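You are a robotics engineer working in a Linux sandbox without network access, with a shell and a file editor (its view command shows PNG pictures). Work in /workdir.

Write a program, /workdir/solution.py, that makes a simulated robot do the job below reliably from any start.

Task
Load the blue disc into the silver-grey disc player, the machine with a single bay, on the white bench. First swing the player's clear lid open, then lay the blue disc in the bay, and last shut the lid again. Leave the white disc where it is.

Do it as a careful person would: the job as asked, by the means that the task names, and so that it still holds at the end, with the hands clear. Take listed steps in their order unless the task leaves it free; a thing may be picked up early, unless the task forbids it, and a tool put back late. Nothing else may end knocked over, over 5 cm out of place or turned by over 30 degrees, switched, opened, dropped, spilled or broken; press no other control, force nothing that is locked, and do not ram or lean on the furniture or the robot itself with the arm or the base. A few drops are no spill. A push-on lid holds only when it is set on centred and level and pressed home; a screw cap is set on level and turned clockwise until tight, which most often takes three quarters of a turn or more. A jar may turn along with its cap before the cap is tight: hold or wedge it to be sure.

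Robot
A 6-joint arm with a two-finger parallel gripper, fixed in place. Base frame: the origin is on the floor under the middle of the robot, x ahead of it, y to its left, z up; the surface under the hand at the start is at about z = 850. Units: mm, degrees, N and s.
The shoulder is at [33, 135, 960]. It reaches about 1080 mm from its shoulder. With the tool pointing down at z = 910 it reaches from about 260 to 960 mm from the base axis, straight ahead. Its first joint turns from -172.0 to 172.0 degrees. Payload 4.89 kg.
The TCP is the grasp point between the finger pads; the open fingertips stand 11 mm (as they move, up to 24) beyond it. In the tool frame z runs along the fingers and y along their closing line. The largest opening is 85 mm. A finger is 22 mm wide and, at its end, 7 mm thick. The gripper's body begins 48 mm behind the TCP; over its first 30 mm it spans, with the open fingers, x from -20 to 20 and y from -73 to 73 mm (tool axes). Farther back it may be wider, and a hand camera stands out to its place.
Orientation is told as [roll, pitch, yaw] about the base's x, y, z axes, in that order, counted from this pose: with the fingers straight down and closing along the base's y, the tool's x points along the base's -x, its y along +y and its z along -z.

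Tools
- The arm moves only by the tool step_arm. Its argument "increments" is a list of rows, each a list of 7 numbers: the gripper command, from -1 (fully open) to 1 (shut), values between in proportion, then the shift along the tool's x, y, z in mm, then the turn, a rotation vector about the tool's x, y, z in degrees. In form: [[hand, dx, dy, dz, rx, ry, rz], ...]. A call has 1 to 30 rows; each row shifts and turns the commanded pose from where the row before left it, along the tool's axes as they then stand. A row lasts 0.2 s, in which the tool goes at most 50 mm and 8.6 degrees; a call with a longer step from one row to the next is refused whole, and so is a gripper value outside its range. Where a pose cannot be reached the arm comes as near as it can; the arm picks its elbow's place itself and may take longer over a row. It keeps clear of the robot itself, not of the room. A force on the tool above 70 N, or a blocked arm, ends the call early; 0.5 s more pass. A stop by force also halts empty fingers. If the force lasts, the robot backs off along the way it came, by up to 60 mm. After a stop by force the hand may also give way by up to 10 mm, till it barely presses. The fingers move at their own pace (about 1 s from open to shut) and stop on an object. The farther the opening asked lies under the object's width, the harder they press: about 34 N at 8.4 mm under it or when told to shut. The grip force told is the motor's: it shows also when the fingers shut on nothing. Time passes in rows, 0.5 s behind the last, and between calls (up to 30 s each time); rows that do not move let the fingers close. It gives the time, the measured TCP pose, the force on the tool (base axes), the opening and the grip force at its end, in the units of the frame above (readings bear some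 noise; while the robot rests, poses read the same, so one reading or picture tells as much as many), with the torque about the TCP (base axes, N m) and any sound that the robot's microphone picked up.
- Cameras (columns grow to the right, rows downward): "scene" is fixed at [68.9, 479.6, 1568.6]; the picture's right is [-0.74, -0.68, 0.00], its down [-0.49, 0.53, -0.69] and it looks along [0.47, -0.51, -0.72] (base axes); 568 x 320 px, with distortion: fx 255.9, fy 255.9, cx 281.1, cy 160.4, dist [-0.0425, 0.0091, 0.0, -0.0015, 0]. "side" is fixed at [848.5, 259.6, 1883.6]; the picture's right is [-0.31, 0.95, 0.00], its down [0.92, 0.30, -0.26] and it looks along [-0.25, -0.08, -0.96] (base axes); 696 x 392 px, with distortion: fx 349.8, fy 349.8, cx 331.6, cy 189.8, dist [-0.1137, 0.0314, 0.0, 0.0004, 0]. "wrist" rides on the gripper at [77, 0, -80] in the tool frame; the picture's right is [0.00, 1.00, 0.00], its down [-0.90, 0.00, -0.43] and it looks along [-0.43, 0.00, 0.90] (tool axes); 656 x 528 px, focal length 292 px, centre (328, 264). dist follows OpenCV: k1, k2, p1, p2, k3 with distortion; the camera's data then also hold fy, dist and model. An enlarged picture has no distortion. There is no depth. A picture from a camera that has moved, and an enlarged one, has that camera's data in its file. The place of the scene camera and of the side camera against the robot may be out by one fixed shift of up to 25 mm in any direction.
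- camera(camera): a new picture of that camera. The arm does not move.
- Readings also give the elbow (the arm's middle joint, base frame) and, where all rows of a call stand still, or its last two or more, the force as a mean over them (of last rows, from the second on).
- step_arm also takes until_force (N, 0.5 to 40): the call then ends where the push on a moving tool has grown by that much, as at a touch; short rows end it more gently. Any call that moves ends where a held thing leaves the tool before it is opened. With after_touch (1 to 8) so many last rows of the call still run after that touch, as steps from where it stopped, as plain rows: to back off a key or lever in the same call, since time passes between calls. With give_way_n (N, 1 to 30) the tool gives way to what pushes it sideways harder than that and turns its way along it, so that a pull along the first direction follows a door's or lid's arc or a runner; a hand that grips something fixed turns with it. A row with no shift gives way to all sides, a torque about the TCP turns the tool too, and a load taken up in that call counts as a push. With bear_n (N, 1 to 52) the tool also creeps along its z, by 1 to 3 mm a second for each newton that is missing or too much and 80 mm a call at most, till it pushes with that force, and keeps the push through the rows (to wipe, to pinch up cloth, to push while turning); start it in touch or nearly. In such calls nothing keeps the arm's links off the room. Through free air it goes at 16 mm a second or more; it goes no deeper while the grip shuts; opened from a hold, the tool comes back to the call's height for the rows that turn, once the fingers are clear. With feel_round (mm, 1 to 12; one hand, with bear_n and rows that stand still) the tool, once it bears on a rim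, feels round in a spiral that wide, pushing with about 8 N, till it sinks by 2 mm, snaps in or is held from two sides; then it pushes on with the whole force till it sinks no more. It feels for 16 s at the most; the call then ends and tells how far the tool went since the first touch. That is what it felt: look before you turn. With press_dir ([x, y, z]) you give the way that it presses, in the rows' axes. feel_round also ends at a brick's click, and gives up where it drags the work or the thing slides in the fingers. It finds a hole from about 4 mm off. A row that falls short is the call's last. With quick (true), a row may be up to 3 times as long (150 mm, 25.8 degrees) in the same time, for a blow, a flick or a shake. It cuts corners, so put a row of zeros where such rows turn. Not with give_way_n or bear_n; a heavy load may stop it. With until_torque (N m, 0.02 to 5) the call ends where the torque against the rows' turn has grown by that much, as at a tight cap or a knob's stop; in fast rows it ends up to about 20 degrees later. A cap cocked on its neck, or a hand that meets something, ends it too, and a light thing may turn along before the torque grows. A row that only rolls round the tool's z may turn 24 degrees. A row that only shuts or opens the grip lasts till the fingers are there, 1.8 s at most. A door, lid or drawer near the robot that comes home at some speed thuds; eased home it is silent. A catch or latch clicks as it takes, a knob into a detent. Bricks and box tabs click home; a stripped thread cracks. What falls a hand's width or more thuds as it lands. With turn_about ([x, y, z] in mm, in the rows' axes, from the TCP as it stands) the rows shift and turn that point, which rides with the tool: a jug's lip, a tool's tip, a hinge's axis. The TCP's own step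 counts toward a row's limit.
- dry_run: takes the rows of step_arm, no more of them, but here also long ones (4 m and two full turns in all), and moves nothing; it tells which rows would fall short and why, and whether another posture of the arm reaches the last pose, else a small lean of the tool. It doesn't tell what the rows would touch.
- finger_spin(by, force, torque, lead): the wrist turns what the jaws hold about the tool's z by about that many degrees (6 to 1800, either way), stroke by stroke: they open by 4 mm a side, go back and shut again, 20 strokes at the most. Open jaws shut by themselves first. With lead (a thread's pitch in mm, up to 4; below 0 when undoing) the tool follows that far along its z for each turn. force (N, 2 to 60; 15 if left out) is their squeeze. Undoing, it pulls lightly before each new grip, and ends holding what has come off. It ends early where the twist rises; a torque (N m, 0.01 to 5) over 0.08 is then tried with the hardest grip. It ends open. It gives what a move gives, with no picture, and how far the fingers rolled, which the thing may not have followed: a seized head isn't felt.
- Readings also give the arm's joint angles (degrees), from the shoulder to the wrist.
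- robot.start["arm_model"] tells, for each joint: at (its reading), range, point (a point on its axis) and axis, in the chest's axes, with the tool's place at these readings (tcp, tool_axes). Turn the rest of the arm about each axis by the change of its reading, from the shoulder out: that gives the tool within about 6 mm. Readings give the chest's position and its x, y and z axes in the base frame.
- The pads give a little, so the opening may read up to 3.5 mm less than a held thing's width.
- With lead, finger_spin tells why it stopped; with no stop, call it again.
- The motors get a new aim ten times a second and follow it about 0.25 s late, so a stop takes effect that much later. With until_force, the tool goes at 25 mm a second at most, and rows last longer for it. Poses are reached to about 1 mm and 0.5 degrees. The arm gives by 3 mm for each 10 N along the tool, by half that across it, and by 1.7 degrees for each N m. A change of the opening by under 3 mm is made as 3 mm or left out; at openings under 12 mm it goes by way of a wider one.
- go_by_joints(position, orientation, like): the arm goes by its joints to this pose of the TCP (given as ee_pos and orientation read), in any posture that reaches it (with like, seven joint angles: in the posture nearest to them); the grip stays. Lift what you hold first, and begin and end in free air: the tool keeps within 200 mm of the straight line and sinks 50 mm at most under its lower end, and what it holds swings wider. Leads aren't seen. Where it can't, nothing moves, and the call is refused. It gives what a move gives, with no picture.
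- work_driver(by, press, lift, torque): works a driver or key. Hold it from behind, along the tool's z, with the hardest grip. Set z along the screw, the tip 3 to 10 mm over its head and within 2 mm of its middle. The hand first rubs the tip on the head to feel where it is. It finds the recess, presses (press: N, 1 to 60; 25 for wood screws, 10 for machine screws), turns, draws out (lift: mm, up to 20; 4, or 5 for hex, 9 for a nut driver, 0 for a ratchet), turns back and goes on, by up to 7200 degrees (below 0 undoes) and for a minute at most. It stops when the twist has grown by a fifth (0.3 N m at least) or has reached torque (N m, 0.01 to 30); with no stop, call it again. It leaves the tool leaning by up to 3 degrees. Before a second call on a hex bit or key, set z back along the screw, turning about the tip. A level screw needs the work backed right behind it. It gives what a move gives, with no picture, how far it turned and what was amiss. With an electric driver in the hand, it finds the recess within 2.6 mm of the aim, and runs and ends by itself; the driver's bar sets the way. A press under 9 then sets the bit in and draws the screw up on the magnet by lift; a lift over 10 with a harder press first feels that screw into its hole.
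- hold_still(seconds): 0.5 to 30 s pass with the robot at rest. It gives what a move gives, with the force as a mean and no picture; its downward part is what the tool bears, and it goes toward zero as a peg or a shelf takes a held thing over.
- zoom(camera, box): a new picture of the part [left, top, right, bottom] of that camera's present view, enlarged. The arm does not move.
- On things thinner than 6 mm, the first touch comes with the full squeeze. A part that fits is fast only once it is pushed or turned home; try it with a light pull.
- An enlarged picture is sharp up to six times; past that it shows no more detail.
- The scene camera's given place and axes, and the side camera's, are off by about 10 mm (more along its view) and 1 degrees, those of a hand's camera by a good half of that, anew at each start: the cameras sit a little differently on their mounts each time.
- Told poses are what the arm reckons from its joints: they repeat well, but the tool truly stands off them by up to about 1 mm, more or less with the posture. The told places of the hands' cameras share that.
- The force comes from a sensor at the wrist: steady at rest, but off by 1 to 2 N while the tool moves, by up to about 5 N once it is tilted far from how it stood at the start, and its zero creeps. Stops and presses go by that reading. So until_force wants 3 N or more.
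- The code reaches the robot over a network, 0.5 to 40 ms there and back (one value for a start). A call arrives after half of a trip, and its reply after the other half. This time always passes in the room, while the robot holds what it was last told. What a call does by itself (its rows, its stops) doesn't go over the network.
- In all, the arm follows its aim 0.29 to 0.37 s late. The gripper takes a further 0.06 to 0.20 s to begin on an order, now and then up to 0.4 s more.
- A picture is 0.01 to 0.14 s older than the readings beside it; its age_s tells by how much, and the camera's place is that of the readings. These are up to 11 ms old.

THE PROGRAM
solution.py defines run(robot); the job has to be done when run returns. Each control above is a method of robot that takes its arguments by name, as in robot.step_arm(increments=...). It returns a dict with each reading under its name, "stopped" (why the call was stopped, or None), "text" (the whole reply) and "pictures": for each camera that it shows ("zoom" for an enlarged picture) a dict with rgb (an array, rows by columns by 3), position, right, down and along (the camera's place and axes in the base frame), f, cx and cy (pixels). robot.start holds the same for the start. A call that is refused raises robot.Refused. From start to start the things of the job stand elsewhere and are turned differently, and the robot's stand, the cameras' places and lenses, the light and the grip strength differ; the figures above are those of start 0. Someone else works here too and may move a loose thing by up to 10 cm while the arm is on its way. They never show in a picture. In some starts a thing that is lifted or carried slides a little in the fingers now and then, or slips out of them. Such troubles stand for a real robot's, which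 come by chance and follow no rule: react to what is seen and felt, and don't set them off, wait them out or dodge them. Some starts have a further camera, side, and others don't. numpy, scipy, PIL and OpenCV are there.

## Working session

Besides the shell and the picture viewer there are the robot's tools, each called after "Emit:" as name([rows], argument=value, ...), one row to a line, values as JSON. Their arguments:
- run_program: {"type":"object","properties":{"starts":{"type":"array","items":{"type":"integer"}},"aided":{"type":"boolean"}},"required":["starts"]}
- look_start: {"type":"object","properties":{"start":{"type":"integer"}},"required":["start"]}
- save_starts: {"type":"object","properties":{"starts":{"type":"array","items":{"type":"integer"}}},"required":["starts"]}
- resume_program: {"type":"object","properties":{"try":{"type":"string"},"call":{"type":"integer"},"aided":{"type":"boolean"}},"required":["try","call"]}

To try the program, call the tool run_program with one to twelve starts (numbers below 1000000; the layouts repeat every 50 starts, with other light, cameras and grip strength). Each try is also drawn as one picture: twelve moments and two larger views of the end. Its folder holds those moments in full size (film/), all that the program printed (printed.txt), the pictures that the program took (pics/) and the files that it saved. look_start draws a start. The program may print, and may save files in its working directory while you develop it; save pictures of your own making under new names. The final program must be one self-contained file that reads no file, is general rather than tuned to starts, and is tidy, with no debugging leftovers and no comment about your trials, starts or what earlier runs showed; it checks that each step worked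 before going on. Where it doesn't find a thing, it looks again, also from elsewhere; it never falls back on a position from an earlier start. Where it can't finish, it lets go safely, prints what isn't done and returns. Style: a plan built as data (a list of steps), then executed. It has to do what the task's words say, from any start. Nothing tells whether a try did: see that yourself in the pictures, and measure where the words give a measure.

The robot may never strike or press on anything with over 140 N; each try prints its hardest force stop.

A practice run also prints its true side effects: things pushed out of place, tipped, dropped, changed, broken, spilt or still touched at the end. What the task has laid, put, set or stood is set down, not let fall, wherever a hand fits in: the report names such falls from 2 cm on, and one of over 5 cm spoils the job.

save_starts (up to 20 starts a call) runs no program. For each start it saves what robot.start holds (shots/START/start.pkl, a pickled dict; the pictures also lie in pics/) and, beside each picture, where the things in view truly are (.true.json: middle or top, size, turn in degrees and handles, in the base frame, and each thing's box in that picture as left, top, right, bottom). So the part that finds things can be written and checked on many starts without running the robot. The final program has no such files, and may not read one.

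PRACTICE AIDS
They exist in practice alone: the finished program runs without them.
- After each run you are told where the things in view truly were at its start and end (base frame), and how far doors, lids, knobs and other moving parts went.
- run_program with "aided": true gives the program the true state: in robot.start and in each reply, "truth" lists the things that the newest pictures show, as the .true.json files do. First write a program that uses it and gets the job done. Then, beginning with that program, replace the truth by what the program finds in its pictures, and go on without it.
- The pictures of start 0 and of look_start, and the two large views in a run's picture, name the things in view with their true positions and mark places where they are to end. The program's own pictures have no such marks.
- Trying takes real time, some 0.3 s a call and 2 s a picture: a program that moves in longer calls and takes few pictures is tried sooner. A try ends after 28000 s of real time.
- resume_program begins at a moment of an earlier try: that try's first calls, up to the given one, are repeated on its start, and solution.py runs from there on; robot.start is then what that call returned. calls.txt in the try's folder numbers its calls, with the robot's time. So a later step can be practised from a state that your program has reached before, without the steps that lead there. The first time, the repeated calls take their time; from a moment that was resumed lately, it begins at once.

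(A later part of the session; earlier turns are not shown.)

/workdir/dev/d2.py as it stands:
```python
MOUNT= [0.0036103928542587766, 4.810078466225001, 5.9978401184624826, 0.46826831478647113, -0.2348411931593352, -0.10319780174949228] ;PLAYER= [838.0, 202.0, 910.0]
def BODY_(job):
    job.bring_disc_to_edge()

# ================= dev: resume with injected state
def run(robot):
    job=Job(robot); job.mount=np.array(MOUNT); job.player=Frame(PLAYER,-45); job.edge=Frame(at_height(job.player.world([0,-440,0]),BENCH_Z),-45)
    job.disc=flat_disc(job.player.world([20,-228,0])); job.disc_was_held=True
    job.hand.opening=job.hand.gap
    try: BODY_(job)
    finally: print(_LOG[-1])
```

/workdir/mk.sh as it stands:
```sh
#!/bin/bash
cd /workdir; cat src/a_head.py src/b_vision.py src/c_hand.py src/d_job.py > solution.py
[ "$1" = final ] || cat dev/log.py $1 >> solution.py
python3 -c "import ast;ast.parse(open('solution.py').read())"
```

Emit:
run_program(starts=[66,67,68,69], aided=true)

```text
start 66: the program ran to its end; ended at 418 s after 272 calls; force stops 0; side effects: none; picture: runs/027_start66/film.png
truly, at the start (base frame, mm): player lid middle [764.0, 269.0, 936.0], turned to -0.0 degrees (shut 0.0, open 100.0); master disc middle [553.0, 65.0, 851.0], turned -108.0 degrees; player bay top [767.0, 272.0, 910.0], turned -45.0 degrees
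truly, at the end (base frame, mm): player lid middle [764.0, 269.0, 936.0], turned to -0.0 degrees (shut 0.0, open 100.0); master disc middle [768.0, 272.0, 919.0], turned -5.0 degrees; player bay top [767.0, 272.0, 910.0], turned -45.0 degrees; player skip button middle [681.0, 186.0, 913.0], slid to -0.0 (shut 0.0, open 3.0); player stop button middle [716.0, 151.0, 913.0], slid to -0.0 (shut 0.0, open 3.0); player play button middle [646.0, 222.0, 913.0], slid to -0.0 (shut 0.0, open 3.0); disc player middle [781.0, 216.0, 891.0], turned -45.0 degrees; player power switch middle [872.0, 175.0, 916.0], slid to 0.0 (shut 0.0, open 14.0); player mains cord middle [910.0, 321.0, 876.0]; copier start button middle [484.0, 371.0, 928.0], slid to -0.0 (shut 0.0, open 3.0); disc copy lid middle [563.0, 474.0, 951.0], turned to -0.0 degrees (shut 0.0, open 100.0); player mains plug middle [997.0, 326.0, 905.0], turned -45.0 degrees
truly, parts that move: player lid turns from 0 (shut) to 100 (open) degrees: -0 at the start, -0 to 95.8 on the way, -0 at the end; player skip button slides from 0 (shut) to 3 (open) mm: -0 at the start, -0 to -0 on the way, -0 at the end; player play button slides from 0 (shut) to 3 (open) mm: -0 at the start, -0 to -0 on the way, -0 at the end; player stop button slides from 0 (shut) to 3 (open) mm: -0 at the start, -0 to -0 on the way, -0 at the end; copier start button slides from 0 (shut) to 3 (open) mm: -0 at the start, -0 to -0 on the way, -0 at the end; player power switch slides from 0 (shut) to 14 (open) mm: 0 at the start, 0 to 0 on the way, 0 at the end; store bench second drawer slides from 0 (shut) to 360 (open) mm: 0 at the start, 0 to 0 on the way, 0 at the end; disc copy lid turns from 0 (shut) to 100 (open) degrees: -0 at the start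, -0 to -0 on the way, -0 at the end
DROP 8.7 (array([   6., -198.,  -28.]), 32) gap 0.0
Could not lay the disc in the bay: dropped
   t 111.7 tcp [ 115. -168.  148.]
w20 disc [   5.  -198.8  -25.8] tilt 33.3 err [-0.3 -0.9  2.2]
DROP 8.6 (array([  19., -214.,  -59.]), 0) gap 0.0
Could not lay the disc in the bay: dropped
   t 181.2 tcp [ 117. -172.  148.]
DROP 8.7 (array([   5., -213.,  -59.]), 0) gap 0.0
Could not lay the disc in the bay: dropped
   t 237.6 tcp [ 116. -168.  148.]
DROP 8.6 (array([  20., -197.,  -28.]), 32) gap 0.0
Could not lay the disc in the bay: dropped
   t 294.3 tcp [ 116. -171.  148.]
w42 disc [  20.1 -197.1  -27.5] tilt 31.9 err [-0.5 -0.2  0.5]
The blue disc is in the player and the lid is shut.

start 67: the program ran to its end; ended at 246 s after 169 calls; force stops 0; side effects: none; picture: runs/027_start67/film.png
truly, at the start (base frame, mm): player lid middle [799.0, 234.0, 936.0], turned to -0.0 degrees (shut 0.0, open 100.0); master disc middle [574.0, 142.0, 851.0], turned 48.0 degrees; player bay top [802.0, 237.0, 910.0], turned -45.0 degrees
truly, at the end (base frame, mm): player lid middle [800.0, 234.0, 936.0], turned to -0.0 degrees (shut 0.0, open 100.0); master disc middle [803.0, 238.0, 919.0], turned 66.0 degrees; player bay top [803.0, 237.0, 910.0], turned -45.0 degrees; player skip button middle [716.0, 151.0, 913.0], slid to -0.0 (shut 0.0, open 3.0); player stop button middle [752.0, 116.0, 913.0], slid to -0.0 (shut 0.0, open 3.0); player play button middle [681.0, 186.0, 913.0], slid to -0.0 (shut 0.0, open 3.0); disc player middle [817.0, 181.0, 891.0], turned -45.0 degrees; player power switch middle [907.0, 140.0, 916.0], slid to -0.0 (shut 0.0, open 14.0); player mains cord middle [946.0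, 286.0, 876.0]; copier start button middle [520.0, 336.0, 928.0], slid to -0.0 (shut 0.0, open 3.0); disc copy lid middle [598.0, 438.0, 951.0], turned to -0.0 degrees (shut 0.0, open 100.0); player mains plug middle [1033.0, 291.0, 905.0], turned -45.0 degrees
truly, parts that move: player lid turns from 0 (shut) to 100 (open) degrees: -0 at the start, -0 to 94.7 on the way, -0 at the end; player play button slides from 0 (shut) to 3 (open) mm: -0 at the start, -0 to -0 on the way, -0 at the end; player skip button slides from 0 (shut) to 3 (open) mm: -0 at the start, -0 to -0 on the way, -0 at the end; player stop button slides from 0 (shut) to 3 (open) mm: -0 at the start, -0 to -0 on the way, -0 at the end; copier start button slides from 0 (shut) to 3 (open) mm: -0 at the start, -0 to -0 on the way, -0 at the end; disc copy lid turns from 0 (shut) to 100 (open) degrees: -0 at the start, -0 to -0 on the way, -0 at the end; store bench second drawer slides from 0 (shut) to 360 (open) mm: 0 at the start, 0 to 0 on the way, 0 at the end; player power switch slides from 0 (shut) to 14 (open) mm: 0 at the start, 0 to 0 on the way, -0 at the end
DROP 8.6 (array([ 15., -69.,  21.]), 12) gap 0.0
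Could not lay the disc in the bay: dropped
   t 124.8 tcp [ 117. -171.  147.]
w24 disc [ 14.7 -69.2  21.1] tilt 12.6 err [-0.7 -0.3  0.1]
w25 disc [ 14.7 -69.1  21.1] tilt 12.7 err [-0.7 -0.2  0.1]
w26 disc [ 13.3 -58.4  20.2] tilt 7.8 err [-0.6 -0.8  0.2]
w28 disc [ 11.6 -49.8  19.4] tilt 7.5 err [-0.9 -0.4  0.4]
w29 disc [ 10.  -39.3  17.7] tilt 7.4 err [-0.8  0.4 -0.3]
w30 disc [  4.5 -14.7  10.4] tilt 9.2 err [ 0.1  0.1 -0.6]
The blue disc is in the player and the lid is shut.

start 68: the program ran to its end; ended at 212 s after 153 calls; force stops 0; side effects: none; picture: runs/027_start68/film.png
truly, at the start (base frame, mm): player lid middle [799.0, 234.0, 936.0], turned to -0.0 degrees (shut 0.0, open 100.0); master disc middle [732.0, -156.0, 851.0], turned -25.0 degrees; player bay top [802.0, 237.0, 910.0], turned -45.0 degrees
truly, at the end (base frame, mm): player lid middle [800.0, 234.0, 936.0], turned to -0.0 degrees (shut 0.0, open 100.0); master disc middle [803.0, 238.0, 919.0], turned -10.0 degrees; player bay top [803.0, 237.0, 910.0], turned -45.0 degrees; player skip button middle [716.0, 151.0, 913.0], slid to -0.0 (shut 0.0, open 3.0); player stop button middle [752.0, 116.0, 913.0], slid to -0.0 (shut 0.0, open 3.0); player play button middle [681.0, 186.0, 913.0], slid to -0.0 (shut 0.0, open 3.0); disc player middle [817.0, 181.0, 891.0], turned -45.0 degrees; player power switch middle [907.0, 140.0, 916.0], slid to 0.0 (shut 0.0, open 14.0); player mains cord middle [946.0, 286.0, 876.0]; copier start button middle [520.0, 336.0, 928.0], slid to -0.0 (shut 0.0, open 3.0); disc copy lid middle [598.0, 438.0, 951.0], turned to -0.0 degrees (shut 0.0, open 100.0); player mains plug middle [1033.0, 291.0, 905.0], turned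 -45.0 degrees
truly, parts that move: player lid turns from 0 (shut) to 100 (open) degrees: -0 at the start, -0 to 96.7 on the way, -0 at the end; player stop button slides from 0 (shut) to 3 (open) mm: -0 at the start, -0 to -0 on the way, -0 at the end; player skip button slides from 0 (shut) to 3 (open) mm: -0 at the start, -0 to -0 on the way, -0 at the end; player power switch slides from 0 (shut) to 14 (open) mm: 0 at the start, 0 to 0 on the way, 0 at the end; player play button slides from 0 (shut) to 3 (open) mm: -0 at the start, -0 to -0 on the way, -0 at the end; store bench third drawer slides from 0 (shut) to 360 (open) mm: 0 at the start, 0 to 0 on the way, 0 at the end; store bench second drawer slides from 0 (shut) to 360 (open) mm: 0 at the start, 0 to 0 on the way, 0 at the end; copier start button slides from 0 (shut) to 3 (open) mm: -0 at the start, -0 to -0 on the way, -0 at the end
DROP 8.7 (array([  2., -70.,  21.]), 12) gap 0.0
Could not lay the disc in the bay: dropped
   t 114.4 tcp [ 116. -168.  148.]
w24 disc [  1.5 -69.7  20.8] tilt 12.4 err [-0.3  0.9 -0.2]
w25 disc [  1.7 -69.6  20.7] tilt 12.5 err [-0.1  0.9 -0.3]
w26 disc [  1.8 -60.3  19.9] tilt 7.9 err [-0.7  1.1 -1.1]
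w28 disc [  2.3 -49.   18.5] tilt 7.3 err [-0.2  0.9 -0.5]
w29 disc [  1.1 -16.   13.8] tilt 7.5 err [-0.7  2.1 -1.2]
w30 disc [ 0.6 -5.2  9.8] tilt 10.2 err [ 0.   1.5 -2.2]
The blue disc is in the player and the lid is shut.

start 69: the program ran to its end; ended at 212 s after 144 calls; force stops 0; side effects: none; picture: runs/027_start69/film.png
truly, at the start (base frame, mm): player lid middle [835.0, 198.0, 936.0], turned to -0.0 degrees (shut 0.0, open 100.0); master disc middle [750.0, -123.0, 851.0], turned -81.0 degrees; player bay top [838.0, 202.0, 910.0], turned -45.0 degrees; copier start button middle [555.0, 301.0, 928.0], slid to -0.0 (shut 0.0, open 3.0)
truly, at the end (base frame, mm): player lid middle [835.0, 199.0, 936.0], turned to -0.0 degrees (shut 0.0, open 100.0); master disc middle [839.0, 202.0, 919.0], turned -58.0 degrees; player bay top [838.0, 202.0, 910.0], turned -45.0 degrees; player skip button middle [752.0, 115.0, 913.0], slid to -0.0 (shut 0.0, open 3.0); player stop button middle [787.0, 80.0, 913.0], slid to -0.0 (shut 0.0, open 3.0); player play button middle [716.0, 151.0, 913.0], slid to -0.0 (shut 0.0, open 3.0); disc player middle [852.0, 145.0, 891.0], turned -45.0 degrees; player power switch middle [943.0, 104.0, 916.0], slid to -0.0 (shut 0.0, open 14.0); player mains cord middle [981.0, 250.0, 876.0]; copier start button middle [555.0, 301.0, 928.0], slid to -0.0 (shut 0.0, open 3.0); disc copy lid middle [633.0, 403.0, 951.0], turned to -0.0 degrees (shut 0.0, open 100.0); player mains plug middle [1068.0, 255.0, 905.0], turned -45.0 degrees
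truly, parts that move: player lid turns from 0 (shut) to 100 (open) degrees: -0 at the start, -0 to 95.2 on the way, -0 at the end; copier start button slides from 0 (shut) to 3 (open) mm: -0 at the start, -0 to -0 on the way, -0 at the end; player stop button slides from 0 (shut) to 3 (open) mm: -0 at the start, -0 to -0 on the way, -0 at the end; player skip button slides from 0 (shut) to 3 (open) mm: -0 at the start, -0 to -0 on the way, -0 at the end; player play button slides from 0 (shut) to 3 (open) mm: -0 at the start, -0 to -0 on the way, -0 at the end; player power switch slides from 0 (shut) to 14 (open) mm: 0 at the start, 0 to 0 on the way, -0 at the end; store bench second drawer slides from 0 (shut) to 360 (open) mm: 0 at the start, 0 to 0 on the way, 0 at the end; store bench third drawer slides from 0 (shut) to 360 (open) mm: 0 at the start, 0 to 0 on the way, 0 at the end
DROP 8.7 (array([ 19., -71.,  22.]), 14) gap 0.0
Could not lay the disc in the bay: dropped
   t 112.3 tcp [ 116. -167.  148.]
w22 disc [ 18.9 -71.5  22.2] tilt 14.2 err [ 0.  -0.1  0.2]
w23 disc [ 18.7 -71.6  22.2] tilt 14.3 err [-0.1 -0.3  0.2]
w24 disc [ 17.5 -62.8  20.7] tilt 11.4 err [0.1 0.  0.7]
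w25 disc [ 15.6 -52.8  20.2] tilt 7.4 err [ 0.3 -0.6  0.2]
w27 disc [ 13.5 -40.2  18.4] tilt 7.4 err [ 0.2 -0.1  0.4]
w28 disc [  7.6 -12.7  10.6] tilt 9.6 err [ 0.4  0.3 -0.4]
The blue disc is in the player and the lid is shut.
```

```bash
cd /workdir && ./mk.sh final && wc solution.py && cat src/a_head.py src/b_vision.py
```

```text
  974  5080 43622 solution.py
"""Load the blue disc into the single-bay player: open the lid, lay the disc in, shut the lid.

Everything is found with the hand camera. The disc is too thin to be picked off the bench, so it
is slid part way over the front edge and taken by its faces. Units: mm, degrees, N.
"""
from collections import Counter, namedtuple

import cv2
import numpy as np
from scipy.ndimage import map_coordinates
from scipy.optimize import least_squares
from scipy.spatial.transform import Rotation

UP = np.array([0.0, 0.0, 1.0])
BENCH_Z = 850.0

# The arm: how far the wrist, which lies behind the TCP, may be from the shoulder.
SHOULDER = np.array([60.0, 0.0, 960.0])
WRIST_BACK = 242.0
EASY_REACH = 865.0

# The hand, in the tool frame.
CAMERA_AT = np.array([77.0, 0.0, -80.0])
TOOL_DOWN = np.diag([-1.0, 1.0, -1.0])
WIDE = 85.0
FINGER_CORNER = (-11.0, 7.0)

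# The disc.
DISC_RADIUS = 60.0
DISC_THICKNESS = 1.2
LABEL_RADIUS = 57.6
HUB_RADIUS = 17.0
HOLE_RADIUS = 7.5

# The player, in its own frame: (right, back, up) from the middle of the bay's floor.
DECK_Z = BENCH_Z + 60.0
BODY = (-100.0, 200.0, -150.0, 90.0)
BAY = (-80.0, 80.0, -75.0, 75.0)
BUTTONS = [(u - 14.7, u + 14.7, -130.0, -114.7) for u in (-50.0, 0.0, 50.0)]
BUTTON_HEIGHT = 6.0
DISPLAY = (113.0, 186.5, 38.8, 59.6)
WALL_HEIGHT = 24.0
HINGE = (79.2, 25.0)
LID_HALF_WIDTH = 82.5
LID_LENGTH = 157.5
TAB_RADIUS = 165.0
TAB_WIDTH = 44.0
LID_OPEN = 97.0


class Setback(Exception):
    """A step didn't work out; the plan says where to take up again."""


# ---------------------------------------------------------------- geometry

def unit(v):
    v = np.asarray(v, float)
    return v / np.linalg.norm(v, axis=-1, keepdims=True)


def turn(axis, degrees):
    return Rotation.from_rotvec(unit(axis) * np.radians(degrees)).as_matrix()


def level(v):
    return np.asarray(v, float) * [1, 1, 0]


def at_height(point, z):
    return np.array([point[0], point[1], z])


def bearing(degrees):
    return turn(UP, degrees)[:, 0]


def azimuth(v):
    return np.degrees(np.arctan2(v[1], v[0]))


def upright(forward, lean=0.0):
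    """Tool axes with the fingers down, leaning towards `forward`, and the camera behind them."""
    return turn(np.cross(forward, UP), lean) @ turn(UP, azimuth(forward)) @ TOOL_DOWN


def sideways(heading, pitch):
    """Tool axes with one finger above the other, pointing along `heading` and `pitch` down."""
    left = np.cross(UP, heading)
    return turn(left, pitch) @ np.column_stack([left, UP, heading])


def within_reach(place, axes, pivot):
    """This tool pose, leant outward about `pivot` if the arm would else be at full stretch."""
    for lean in range(0, 31, 3):
        tip = turn(np.cross(pivot - SHOULDER, UP), lean)
        pose = pivot + tip @ (place - pivot), tip @ axes
        if np.linalg.norm(pose[0] - WRIST_BACK * pose[1][:, 2] - SHOULDER) < EASY_REACH:
            break
    return pose


def fingertip(opening):
    """How far the fingertips stand beyond the TCP at this opening."""
    return np.sqrt(57.5 ** 2 - (opening / 2 - 5.5) ** 2) - 33.0


class Frame:
    """A level frame with the axes right, back (away from the robot) and up."""

    def __init__(self, origin, yaw):
        self.origin, self.yaw = np.asarray(origin, float), yaw
        self.axes = turn(UP, yaw)
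        self.right, self.back = self.axes[:, 0], self.axes[:, 1]

    def world(self, local):
        return self.origin + np.asarray(local, float) @ self.axes.T

    def local(self, point):
        return (np.asarray(point, float) - self.origin) @ self.axes

    def heading(self, leftward):
        return turn(UP, leftward) @ self.back


class Disc(namedtuple("Disc", "centre normal")):
    """The blue disc's pose; `normal` points out of its label."""

    @property
    def flipped(self):
        return self.normal[2] < 0

    @property
    def top(self):
        return -self.normal if self.flipped else self.normal

    @property
    def tilt(self):
        return np.degrees(np.arccos(min(self.top[2], 1)))

    @property
    def on_bench(self):
        return self.tilt < 4 and abs(self.centre[2] - BENCH_Z) < 6


def flat_disc(place, normal=UP):
    return Disc(at_height(place, BENCH_Z + DISC_THICKNESS), normal)


def leaning(player, u, tilt):
    """A disc, label down, that stands on the bench and leans on the player's front."""
    sin, cos = np.sin(np.radians(tilt)), np.cos(np.radians(tilt))
    beyond_centre = min((DECK_Z - BENCH_Z) / sin - DISC_RADIUS, DISC_RADIUS)
    centre = [u, BODY[2] - beyond_centre * cos, BENCH_Z - DECK_Z + DISC_RADIUS * sin]
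    return Disc(player.world(centre), sin * player.back - cos * UP)


# ---------------------------------------------------------------- seeing

class View:
    """A hand-camera picture. `mount` is the camera's error on its mount: shift, then turn."""

    def __init__(self, picture, tcp, opening, mount):
        seen_axes = np.column_stack([picture["right"], picture["down"], picture["along"]])
        self.told_axes = Rotation.from_matrix(seen_axes).as_matrix()
        self.told_place = tcp[0] + tcp[1] @ CAMERA_AT
        self.focal = picture["f"]
        self.middle = np.array([picture["cx"], picture["cy"]]) - 0.5
        rgb = cv2.GaussianBlur(picture["rgb"].astype(np.float32), (0, 0), 0.7)
        self.red, self.grey = rgb[..., 0], rgb.mean(axis=2)
        self.blueness = (rgb[..., 2] - rgb[..., 0]) / (rgb[..., 2] + rgb[..., 0] + 20)
        self.clear = np.zeros(self.grey.shape, np.uint8)
        self.clear[2:285, 2:-2] = 1
        if opening > WIDE - 5:
            self.clear[285:300, 2:-2] = self.clear[300:435, 255:401] = 1
        self.remount(mount)

    def remount(self, mount):
        self.place = self.told_place + self.told_axes @ mount[:3]
        self.axes = self.told_axes @ Rotation.from_rotvec(np.radians(mount[3:])).as_matrix()

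    def project(self, points):
        local = (np.asarray(points) - self.place) @ self.axes
        return self.middle + self.focal * local[..., :2] / np.maximum(local[..., 2:], 1)

    def on_level(self, pixels, z):
        flat = (np.asarray(pixels, float) - self.middle) / self.focal
        rays = np.concatenate([flat, np.ones_like(flat[..., :1])], axis=-1) @ self.axes.T
        return self.place + rays * (z - self.place[2]) / np.minimum(rays[..., 2:], -1e-3)

    def read(self, channel, pixels):
        return map_coordinates(channel, [pixels[..., 1], pixels[..., 0]], order=1)

    def shows(self, pixels):
        """Which pixels lie in the picture and aren't covered by the fingers."""
        return map_coordinates(self.clear, [pixels[..., 1], pixels[..., 0]], order=0) > 0


Outline = namedtuple("Outline", "points tangents brighter")
Edges = namedtuple("Edges", "pixels normals found")
Fit = namedtuple("Fit", "values quality edges")


def find_edges(view, channel, outline, reach):
    """For each outline point, the strongest edge within `reach` pixels that is brighter on the
    expected side, or on either side where none is given."""
    start = view.project(outline.points)
    along = unit(view.project(outline.points + outline.tangents) - start + 1e-9)
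    normals = along[:, ::-1] * [-1, 1]
    to_bright = view.project(outline.points + outline.brighter) - start
    side = np.sign(np.sum(normals * to_bright, axis=1, keepdims=True))
    offsets = np.arange(-reach - 1, reach + 1.01, 0.5)
    pixels = start[:, None] + offsets[:, None] * normals[:, None]
    profiles = view.read(channel, pixels)
    rise = profiles[:, 2:] - profiles[:, :-2]
    rise = np.where(side == 0, np.abs(rise), side * rise)
    best = rise[:, 1:-1].argmax(axis=1) + 1
    before, peak, after = (rise[np.arange(len(best)), best + k] for k in (-1, 0, 1))
    fraction = 0.25 * (before - after) / np.minimum(before - 2 * peak + after, -1e-6)
    found = view.shows(pixels).all(axis=1) & (peak > 3) & (peak >= np.maximum(before, after))
    return Edges(start + (offsets[best + 1] + fraction)[:, None] * normals, normals, found)


def misfit(view, outline, edges):
    return np.sum((view.project(outline.points) - edges.pixels) * edges.normals, axis=1)


def fit_outline(view, channel, outline_of, values, reaches):
    """Fit `outline_of(values)` to the picture. Quality is the share of it that lies on edges."""
    for reach in reaches:
        edges = find_edges(view, channel, outline_of(values), reach)
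        if edges.found.sum() < 16:
            return Fit(values, 0.0, edges)
        values = least_squares(lambda x: misfit(view, outline_of(x), edges)[edges.found], values,
                               loss="cauchy", f_scale=max(reach / 5, 0.4), max_nfev=25).x
    close = edges.found & (np.abs(misfit(view, outline_of(values), edges)) < 0.8)
    return Fit(values, close.mean(), edges._replace(found=close))


def spokes(normals, count):
    """Evenly spread directions in the planes with these normals."""
    first = unit(np.cross(normals, [1.0, 0.0, -0.1]))[..., None, :]
    angles = 2 * np.pi * np.arange(count)[:, None] / count
    return np.cos(angles) * first + np.sin(angles) * np.cross(np.asarray(normals)[..., None, :], first)


def ring_outline(disc, outer, inner):
    """The two edges of a dark ring on the disc."""
    wide, narrow = spokes(disc.normal, 72), spokes(disc.normal, 36)
    return Outline(disc.centre + np.r_[outer * wide, inner * narrow],
                   np.cross(disc.normal, np.r_[wide, narrow]), np.r_[wide, -narrow])


def face_outline(disc, scale=1.0):
    """The edges of the blue label, or the rim and hole of the silver side, whichever is up."""
    if not disc.flipped:
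        return ring_outline(disc, LABEL_RADIUS * scale, HUB_RADIUS * scale)
    return ring_outline(disc, DISC_RADIUS * scale, HOLE_RADIUS * scale)._replace(brighter=0)


def blue_patches(view):
    mask = ((view.blueness > 0.17) & (view.clear > 0)).astype(np.uint8)
    mask = cv2.morphologyEx(mask, cv2.MORPH_CLOSE, np.ones((3, 3), np.uint8))
    contours, _ = cv2.findContours(mask, cv2.RETR_EXTERNAL, cv2.CHAIN_APPROX_NONE)
    return [c[:, 0] for c in contours if cv2.contourArea(c) > 150]


def fit_flat_disc(view, guess):
    """Fit a disc that lies on the bench; the values are x, y and its apparent scale."""
    return fit_outline(view, view.red, lambda x: face_outline(flat_disc(x, guess.normal), x[2]),
                       np.r_[guess.centre[:2], 1.0], (7, 4, 2))


def circle_poses(view, contour):
    """The two poses in which the label would show as the ellipse round this contour."""
    (x, y), (width, height), angle = cv2.fitEllipse(contour)
    spin = turn(UP, angle)
    to_ellipse = spin.T @ np.array([[view.focal, 0, view.middle[0] - x],
                                    [0, view.focal, view.middle[1] - y], [0, 0, 1]])
    shape = np.diag([4 / max(width, 1) ** 2, 4 / max(height, 1) ** 2, -1])
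    (low, mid, high), vectors = np.linalg.eigh(to_ellipse.T @ shape @ to_ellipse)
    axis = vectors[:, 0] * np.sign(vectors[2, 0]) * np.sqrt((mid - low) / (high - low))
    side = vectors[:, 2] * np.sqrt((high - mid) / (high - low))
    scale = LABEL_RADIUS / np.sqrt(-low * high)
    return [Disc(view.place + view.axes @ (high * axis + low * s * side) * scale,
                 -view.axes @ (axis + s * side)) for s in (1, -1)]


def fit_free_disc(view, guess):
    """Fit a disc in any pose; returns the quality of the fit and the disc."""
    leans = spokes(guess.normal, 4)[:2] / DISC_RADIUS

    def pose(x):
        return Disc(guess.centre + x[:3], unit(guess.normal + x[3:] @ leans))
    fit = fit_outline(view, view.red, lambda x: face_outline(pose(x)), np.zeros(5), (7, 4, 2))
    return fit.quality, pose(fit.values)


def best_disc(view, guesses, slack=0.02):
    """The best of these guesses once fitted, or None; a flat one is preferred."""
    candidates = []
    for guess in guesses:
        if guess.on_bench:
            guess = flat_disc(guess.centre, np.sign(guess.normal[2]) * UP)
            fit = fit_flat_disc(view, guess)
            if abs(fit.values[2] - 1) < slack:
                candidates.append((fit.quality * 1.15, flat_disc(fit.values, guess.normal)))
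        elif BENCH_Z - 60 < guess.centre[2] < DECK_Z + 120:
            candidates.append(fit_free_disc(view, guess))
    candidates = [(quality, disc) for quality, disc in candidates
                  if quality > 0.55 and BENCH_Z - 8 < disc.centre[2] < DECK_Z + 90]
    return max(candidates, key=lambda c: c[0])[1] if candidates else None


def find_disc(view, slack=0.02):
    """The blue disc in this view, or None. `slack` allows for a camera that isn't trued up."""
    guesses = []
    for contour in blue_patches(view):
        guesses += circle_poses(view, contour)
        for z in (BENCH_Z, DECK_Z + 10):
            middle, radius = cv2.minEnclosingCircle(view.on_level(contour, z)[:, :2].astype(np.float32))
            if 0.7 < radius / LABEL_RADIUS < 1.2:
                guesses.append(Disc(at_height(middle, z), UP))
    return best_disc(view, guesses, slack)


def is_plain(view, disc):
    """Whether the face is free of print, as the silver side is and the white disc isn't."""
    rings = np.arange(14, 54, 1.5)[:, None, None] * spokes(disc.normal, 120)
    pixels = view.project(disc.centre + rings)
    contrast = view.read(view.grey / (cv2.GaussianBlur(view.grey, (0, 0), 4) + 1), pixels)
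    shown = view.shows(pixels)
    return shown.mean() > 0.8 and np.percentile(contrast[shown], 2) > 0.87


def find_flipped_disc(view, player):
    """The disc with its silver side up, on the bench or leaning on the player's front; or None."""
    row = [flat_disc(player.world([0, v, 0]), -UP) for v in np.arange(-450, BODY[2] - 55, 5)]
    row += [leaning(player, 0, tilt) for tilt in np.r_[10:30:4, 30:40:2, 40:86:4]]
    poses = [Disc(centre + u * player.right, normal)
             for centre, normal in row for u in np.arange(-180, 400, 5)]
    centres, normals = np.moveaxis(np.array(poses), 1, 0)
    inner, outer = (view.project(centres[:, None] + (DISC_RADIUS + d) * spokes(normals, 32))
                    for d in (-5, 5))
    contrast = np.abs(np.log((view.read(view.red, inner) + 8) / (view.read(view.red, outer) + 8)))
    scores = (np.minimum(contrast, 0.1) * (view.shows(inner) & view.shows(outer))).sum(axis=1)
    guesses = [poses[i] for i in np.argsort(-scores)[:60]]
    disc = best_disc(view, [guess for guess in guesses if is_plain(view, guess)][:6])
    return disc if disc and disc.flipped and is_plain(view, disc) else None


def fit_mount(sightings):
    """The camera's mount error from (view, flat-disc fit) pairs, and the misfit left in pixels."""
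    def residuals(x):
        outline = ring_outline(flat_disc(x[6:8]), *x[8:])
        parts = [x[:3] / 6, x[3:6] / 0.6, x[8:] - [LABEL_RADIUS, HUB_RADIUS]]
        for view, fit in sightings:
            view.remount(x[:6])
            parts.append(misfit(view, outline, fit.edges)[fit.edges.found] / 3)
        return np.concatenate(parts)
    guess = np.r_[np.zeros(6), sightings[-1][1].values[:2], LABEL_RADIUS, HUB_RADIUS]
    solution = least_squares(residuals, guess)
    return solution.x[:6], 3 * np.sqrt(np.mean(solution.fun[8:] ** 2))


def inside(box, u, v, margin=0.0):
    left, right, front, back = box
    return (u > left - margin) & (u < right + margin) & (v > front - margin) & (v < back + margin)


def player_guesses(view, count=3, cell=4.0):
    """Likely player frames: a dark bay, buttons and display on a light deck, at any yaw."""
    centre = view.on_level(view.middle - [0, 80], DECK_Z)
    x, y = np.meshgrid(*(c + np.arange(-600, 600, cell) for c in centre[:2]))
    pixels = view.project(np.dstack([x, y, np.full_like(x, DECK_Z + 4)]))
    shown = view.shows(pixels)
    plan = np.log(view.read(view.grey, pixels) + 8)
    plan = np.where(shown, plan - np.median(plan[shown]), 0).astype(np.float32)
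    dx, dy = np.meshgrid(*[np.arange(-256, 257, cell)] * 2)
    scored = []
    for yaw in range(-180, 180, 6):
        u, v, _ = np.moveaxis(np.dstack([dx, dy, 0 * dx]) @ turn(UP, yaw), 2, 0)
        small = [*BUTTONS, DISPLAY]
        bay = inside(BAY, u, v, -18)
        spots = np.any([inside(box, u, v, -2) for box in small], axis=0)
        deck = inside(BODY, u, v, -6) & ~inside(BAY, u, v, 24)
        deck &= ~np.any([inside(box, u, v, 5) for box in small], axis=0)
        weights = [(part / part.sum()).astype(np.float32) for part in (bay, spots, deck)]
        bay_mean, spot_mean, deck_mean = (cv2.filter2D(plan, -1, w) for w in weights)
        spread = np.sqrt(np.maximum(cv2.filter2D(plan ** 2, -1, weights[2]) - deck_mean ** 2, 0))
        score = (deck_mean - np.maximum(bay_mean, spot_mean)) / (spread + 0.15)
        best = np.unravel_index(score.argmax(), score.shape)
        scored.append((score[best], Frame([x[best], y[best], DECK_Z], yaw)))
    return [frame for _, frame in sorted(scored, key=lambda s: -s[0])[:count]]


def player_outline(camera):
    """Edges that show with the lid open or shut, for a camera at this place in the player frame."""
    sides = []
    for (left, right, front, back), height in [*((b, BUTTON_HEIGHT) for b in BUTTONS), (DISPLAY, 0.5)]:
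        corners = np.array([[left, front, 0], [right, front, 0], [right, back, 0], [left, back, 0]])
        for start, end in zip(corners, np.roll(corners, -1, axis=0)):
            outward = np.cross(unit(end - start), UP)
            lift = UP * (0 if (camera - start) @ outward > 0 else height)
            sides.append((start + lift, end + lift, outward, 4.0))
    sides.append((np.array([-70, BAY[3], 0]), np.array([70, BAY[3], 0]), np.array([0, 1.0, 0]), 12.0))
    rows = []
    for start, end, outward, spacing in sides:
        length, along = np.linalg.norm(end - start), unit(end - start)
        rows += [(start + along * s, along, outward)
                 for s in np.linspace(3, length - 3, int(length / spacing))]
    return Outline(*np.moveaxis(np.array(rows), 1, 0))


def fit_player(view, guess):
    """Refine a player frame; returns the quality of the fit and the frame."""
    model = player_outline(guess.local(view.place))

    def pose(x):
        return Frame(guess.origin + [x[0], x[1], 0], guess.yaw + x[2])

    def outline(x):
        frame = pose(x)
        return Outline(frame.world(model.points), model.tangents @ frame.axes.T,
                       model.brighter @ frame.axes.T)
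    fit = fit_outline(view, view.grey, outline, np.zeros(3), (7, 5, 3, 2))
    return fit.quality, pose(fit.values)


def find_player(view, last=None):
    """The player's frame in this view, or None. It is tried where it was `last` seen first."""
    if last is not None:
        quality, frame = fit_player(view, last)
        if quality > 0.7:
            return frame
    quality, frame = max((fit_player(view, g) for g in player_guesses(view)), key=lambda f: f[0])
    return frame if quality > 0.35 else None


def on_lid(angle, u, radius, above=1.0):
    """Points of the lid in the player frame, by their distance from the hinge."""
    u, radius = np.broadcast_arrays(np.asarray(u, float), np.asarray(radius, float))
    sin, cos = np.sin(np.radians(angle)), np.cos(np.radians(angle))
    return np.stack([u, HINGE[0] - radius * cos + above * sin,
                     HINGE[1] + radius * sin + above * cos], axis=-1)


def find_lid_angle(view, player):
    """The angle at which the lid's dark frame and tab stand out best, or None."""
    side, bar, tab = np.arange(30, 150, 12.0), np.arange(34, 75, 10.0), np.arange(-15, 16, 5.0)
    samples = [(s * LID_HALF_WIDTH, r, s * (LID_HALF_WIDTH + 6), r) for s in (1, -1) for r in side]
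    samples += [(s * u, LID_LENGTH, s * u, LID_LENGTH + 7) for s in (1, -1) for u in bar]
    samples += [(u, r, np.copysign(32, u) + u / 3, r) for u in tab for r in (165, 171)]
    samples += [(u, 171, u, 180) for u in tab]
    dark_u, dark_r, light_u, light_r = np.array(samples).T
    angles, scores = np.arange(-4, 104, 0.5), []
    for angle in angles:
        dark = view.project(player.world(on_lid(angle, dark_u, dark_r, 2)))
        light = view.project(player.world(on_lid(angle, light_u, light_r, 2)))
        shown = view.shows(dark) & view.shows(light)
        contrast = np.log((view.read(view.grey, light) + 8) / (view.read(view.grey, dark) + 8))
        scores.append(np.clip(contrast[shown], -0.6, 0.6).sum() / max(shown.sum(), 25))
    best = np.argmax(scores)
    if scores[best] < 0.25:
        return None
    angle = angles[(np.abs(angles - angles[best]) < 4) & (scores > 0.9 * scores[best])].mean()
    return angle if angle > 2.5 else 0.0


def find_bench_edge(view, start):
    """A frame on the bench's front edge, searched for ahead of the frame `start`; or None."""
    u, v = np.meshgrid(np.arange(-300, 301, 10.0), np.arange(-420, 60, 0.5), indexing="ij")
    pixels = view.project(start.world(np.dstack([u, v, 0 * u])))
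    light = np.log(view.read(view.grey, pixels) + 8)
    shown = view.shows(pixels)
    span = 12
    drop = np.where(shown[:, span:] & shown[:, :-span], light[:, span:] - light[:, :-span], 0)
    drop = cv2.blur(drop, (span - 1, 1))
    steps = drop.argmax(axis=1)
    us, vs = u[:, 0], v[0, steps + span // 2]
    strong = drop.max(axis=1) > 0.35
    us, vs = us[strong], vs[strong]
    lines = [np.polyfit(us[[i, j]], vs[[i, j]], 1)
             for i in range(0, len(us), 2) for j in range(i + 8, len(us), 3)]
    agree = max((np.abs(np.polyval(line, us) - vs) < 2.5 for line in lines), key=np.sum, default=None)
    if agree is None or agree.sum() < 25:
        return None
    slope, offset = np.polyfit(us[agree], vs[agree], 1)
    return Frame(start.world([0, offset, 0]), start.yaw + np.degrees(np.arctan(slope)))
```

```bash
cd /workdir && cat src/c_hand.py; cat mk.sh mkd.sh mkr.sh; ls
```

```text
# ---------------------------------------------------------------- moving

class Hand:
    """Takes the tool through poses, each a (position, axes) pair in the base frame."""

    def __init__(self, robot):
        self.robot = robot
        self.opening = WIDE
        self.sounds = ""
        self.note(robot.start)
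        self.aim = self.tcp

    def note(self, reply):
        self.reply = reply
        axes = Rotation.from_euler("xyz", reply["orientation"], degrees=True).as_matrix()
        self.tcp = np.array(reply["ee_pos"], float), axes @ TOOL_DOWN
        self.gap = reply["finger_gap"]
        self.sounds += str(reply.get("heard") or "")
        return reply

    def row(self, shift=(0, 0, 0), spin=(0, 0, 0)):
        return [float(x) for x in (1 - 2 * self.opening / WIDE, *shift, *spin)]

    def rows_through(self, poses, step, swing):
        rows = []
        place, axes = self.aim
        for goal, goal_axes in poses:
            spin = Rotation.from_matrix(axes.T @ goal_axes).as_rotvec(degrees=True)
            count = int(np.ceil(max(np.linalg.norm(goal - place) / step,
                                    np.linalg.norm(spin) / swing, 1e-6)))
            for _ in range(count):
                rows.append(self.row(axes.T @ (goal - place) / count, spin / count))
                axes = axes @ Rotation.from_rotvec(spin / count, degrees=True).as_matrix()
            place = goal
        return rows

    def travel(self, poses, step=45, swing=8, **options):
        """Returns why the arm stopped on the way, or None."""
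        rows = self.rows_through(poses, step, swing)
        for first in range(0, len(rows), 30):
            reply = self.note(self.robot.step_arm(increments=rows[first:first + 30], **options))
            if reply["stopped"]:
                self.aim = self.tcp
                return reply["stopped"]
        self.aim = poses[-1]
        if np.linalg.norm(self.aim[0] - self.tcp[0]) > 10:
            self.aim = self.tcp
            return "the arm fell short of its aim"
        return None

    def move(self, *poses, opening=None, **pace):
        if opening is not None:
            self.opening = opening
        trouble = self.travel(poses, **pace)
        if trouble:
            raise Setback(trouble)

    def shifted(self, offset):
        return self.aim[0] + offset, self.aim[1]

    def touch(self, offset):
        """Feel along `offset`; returns whether something was met."""
        return self.travel([self.shifted(offset)], step=2, until_force=4) is not None

    def grip(self, opening):
        self.opening = opening
        self.note(self.robot.step_arm(increments=[self.row()] * 3))

    def withdraw(self):
        """Back out along the fingers, then rise clear with the fingers pointing steeply down."""
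        pointing = self.aim[1][:, 2]
        place, axes = self.shifted(-60 * pointing)
        poses = [(place, axes)]
        pitch = np.degrees(np.arcsin(np.clip(-pointing[2], -1, 1)))
        if pitch < 70:
            axes = turn(np.cross(UP, pointing), 70 - pitch) @ axes
        poses.append((at_height(place, max(place[2], DECK_Z + 140)), axes))
        self.travel(poses, step=30)

    def picture(self, mount):
        self.note(self.robot.step_arm(increments=[self.row()]))
        picture = self.robot.camera(camera="wrist")["pictures"]["wrist"]
        return View(picture, self.tcp, self.gap, mount)


#!/bin/bash
cd /workdir; cat src/a_head.py src/b_vision.py src/c_hand.py src/d_job.py > solution.py
[ "$1" = final ] || cat dev/log.py $1 >> solution.py
python3 -c "import ast;ast.parse(open('solution.py').read())"
#!/bin/bash
cd /workdir; (echo "SEED=$1; KRANGE=($2,$3); DROPS=${4:-4}"; cat dev/drop.py) > dev/d1.py; ./mk.sh dev/d1.py
#!/bin/bash
# mkr.sh run n 'body'
cd /workdir; python3 - "$1" "$2" "$3" > dev/d2.py <<'P'
import sys
exec(open('/workdir/dev/ld.py').read())
d=sys.argv[1]; m=W(d,int(sys.argv[2])).p['mount']
for n in range(9,30):
    T=W(d,n).T
    if 'player bay' in T: break
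print('MOUNT=',list(map(float,m)),';PLAYER=',list(map(float,T['player bay']['top'])))
print('def BODY_(job):\n    '+sys.argv[3])
print(open('/workdir/dev/res.py').read())
P
./mk.sh dev/d2.py
dev
mk.sh
mkd.sh
mkr.sh
pics
runs
shots
solution.py
src
src_v1
start0
v
```

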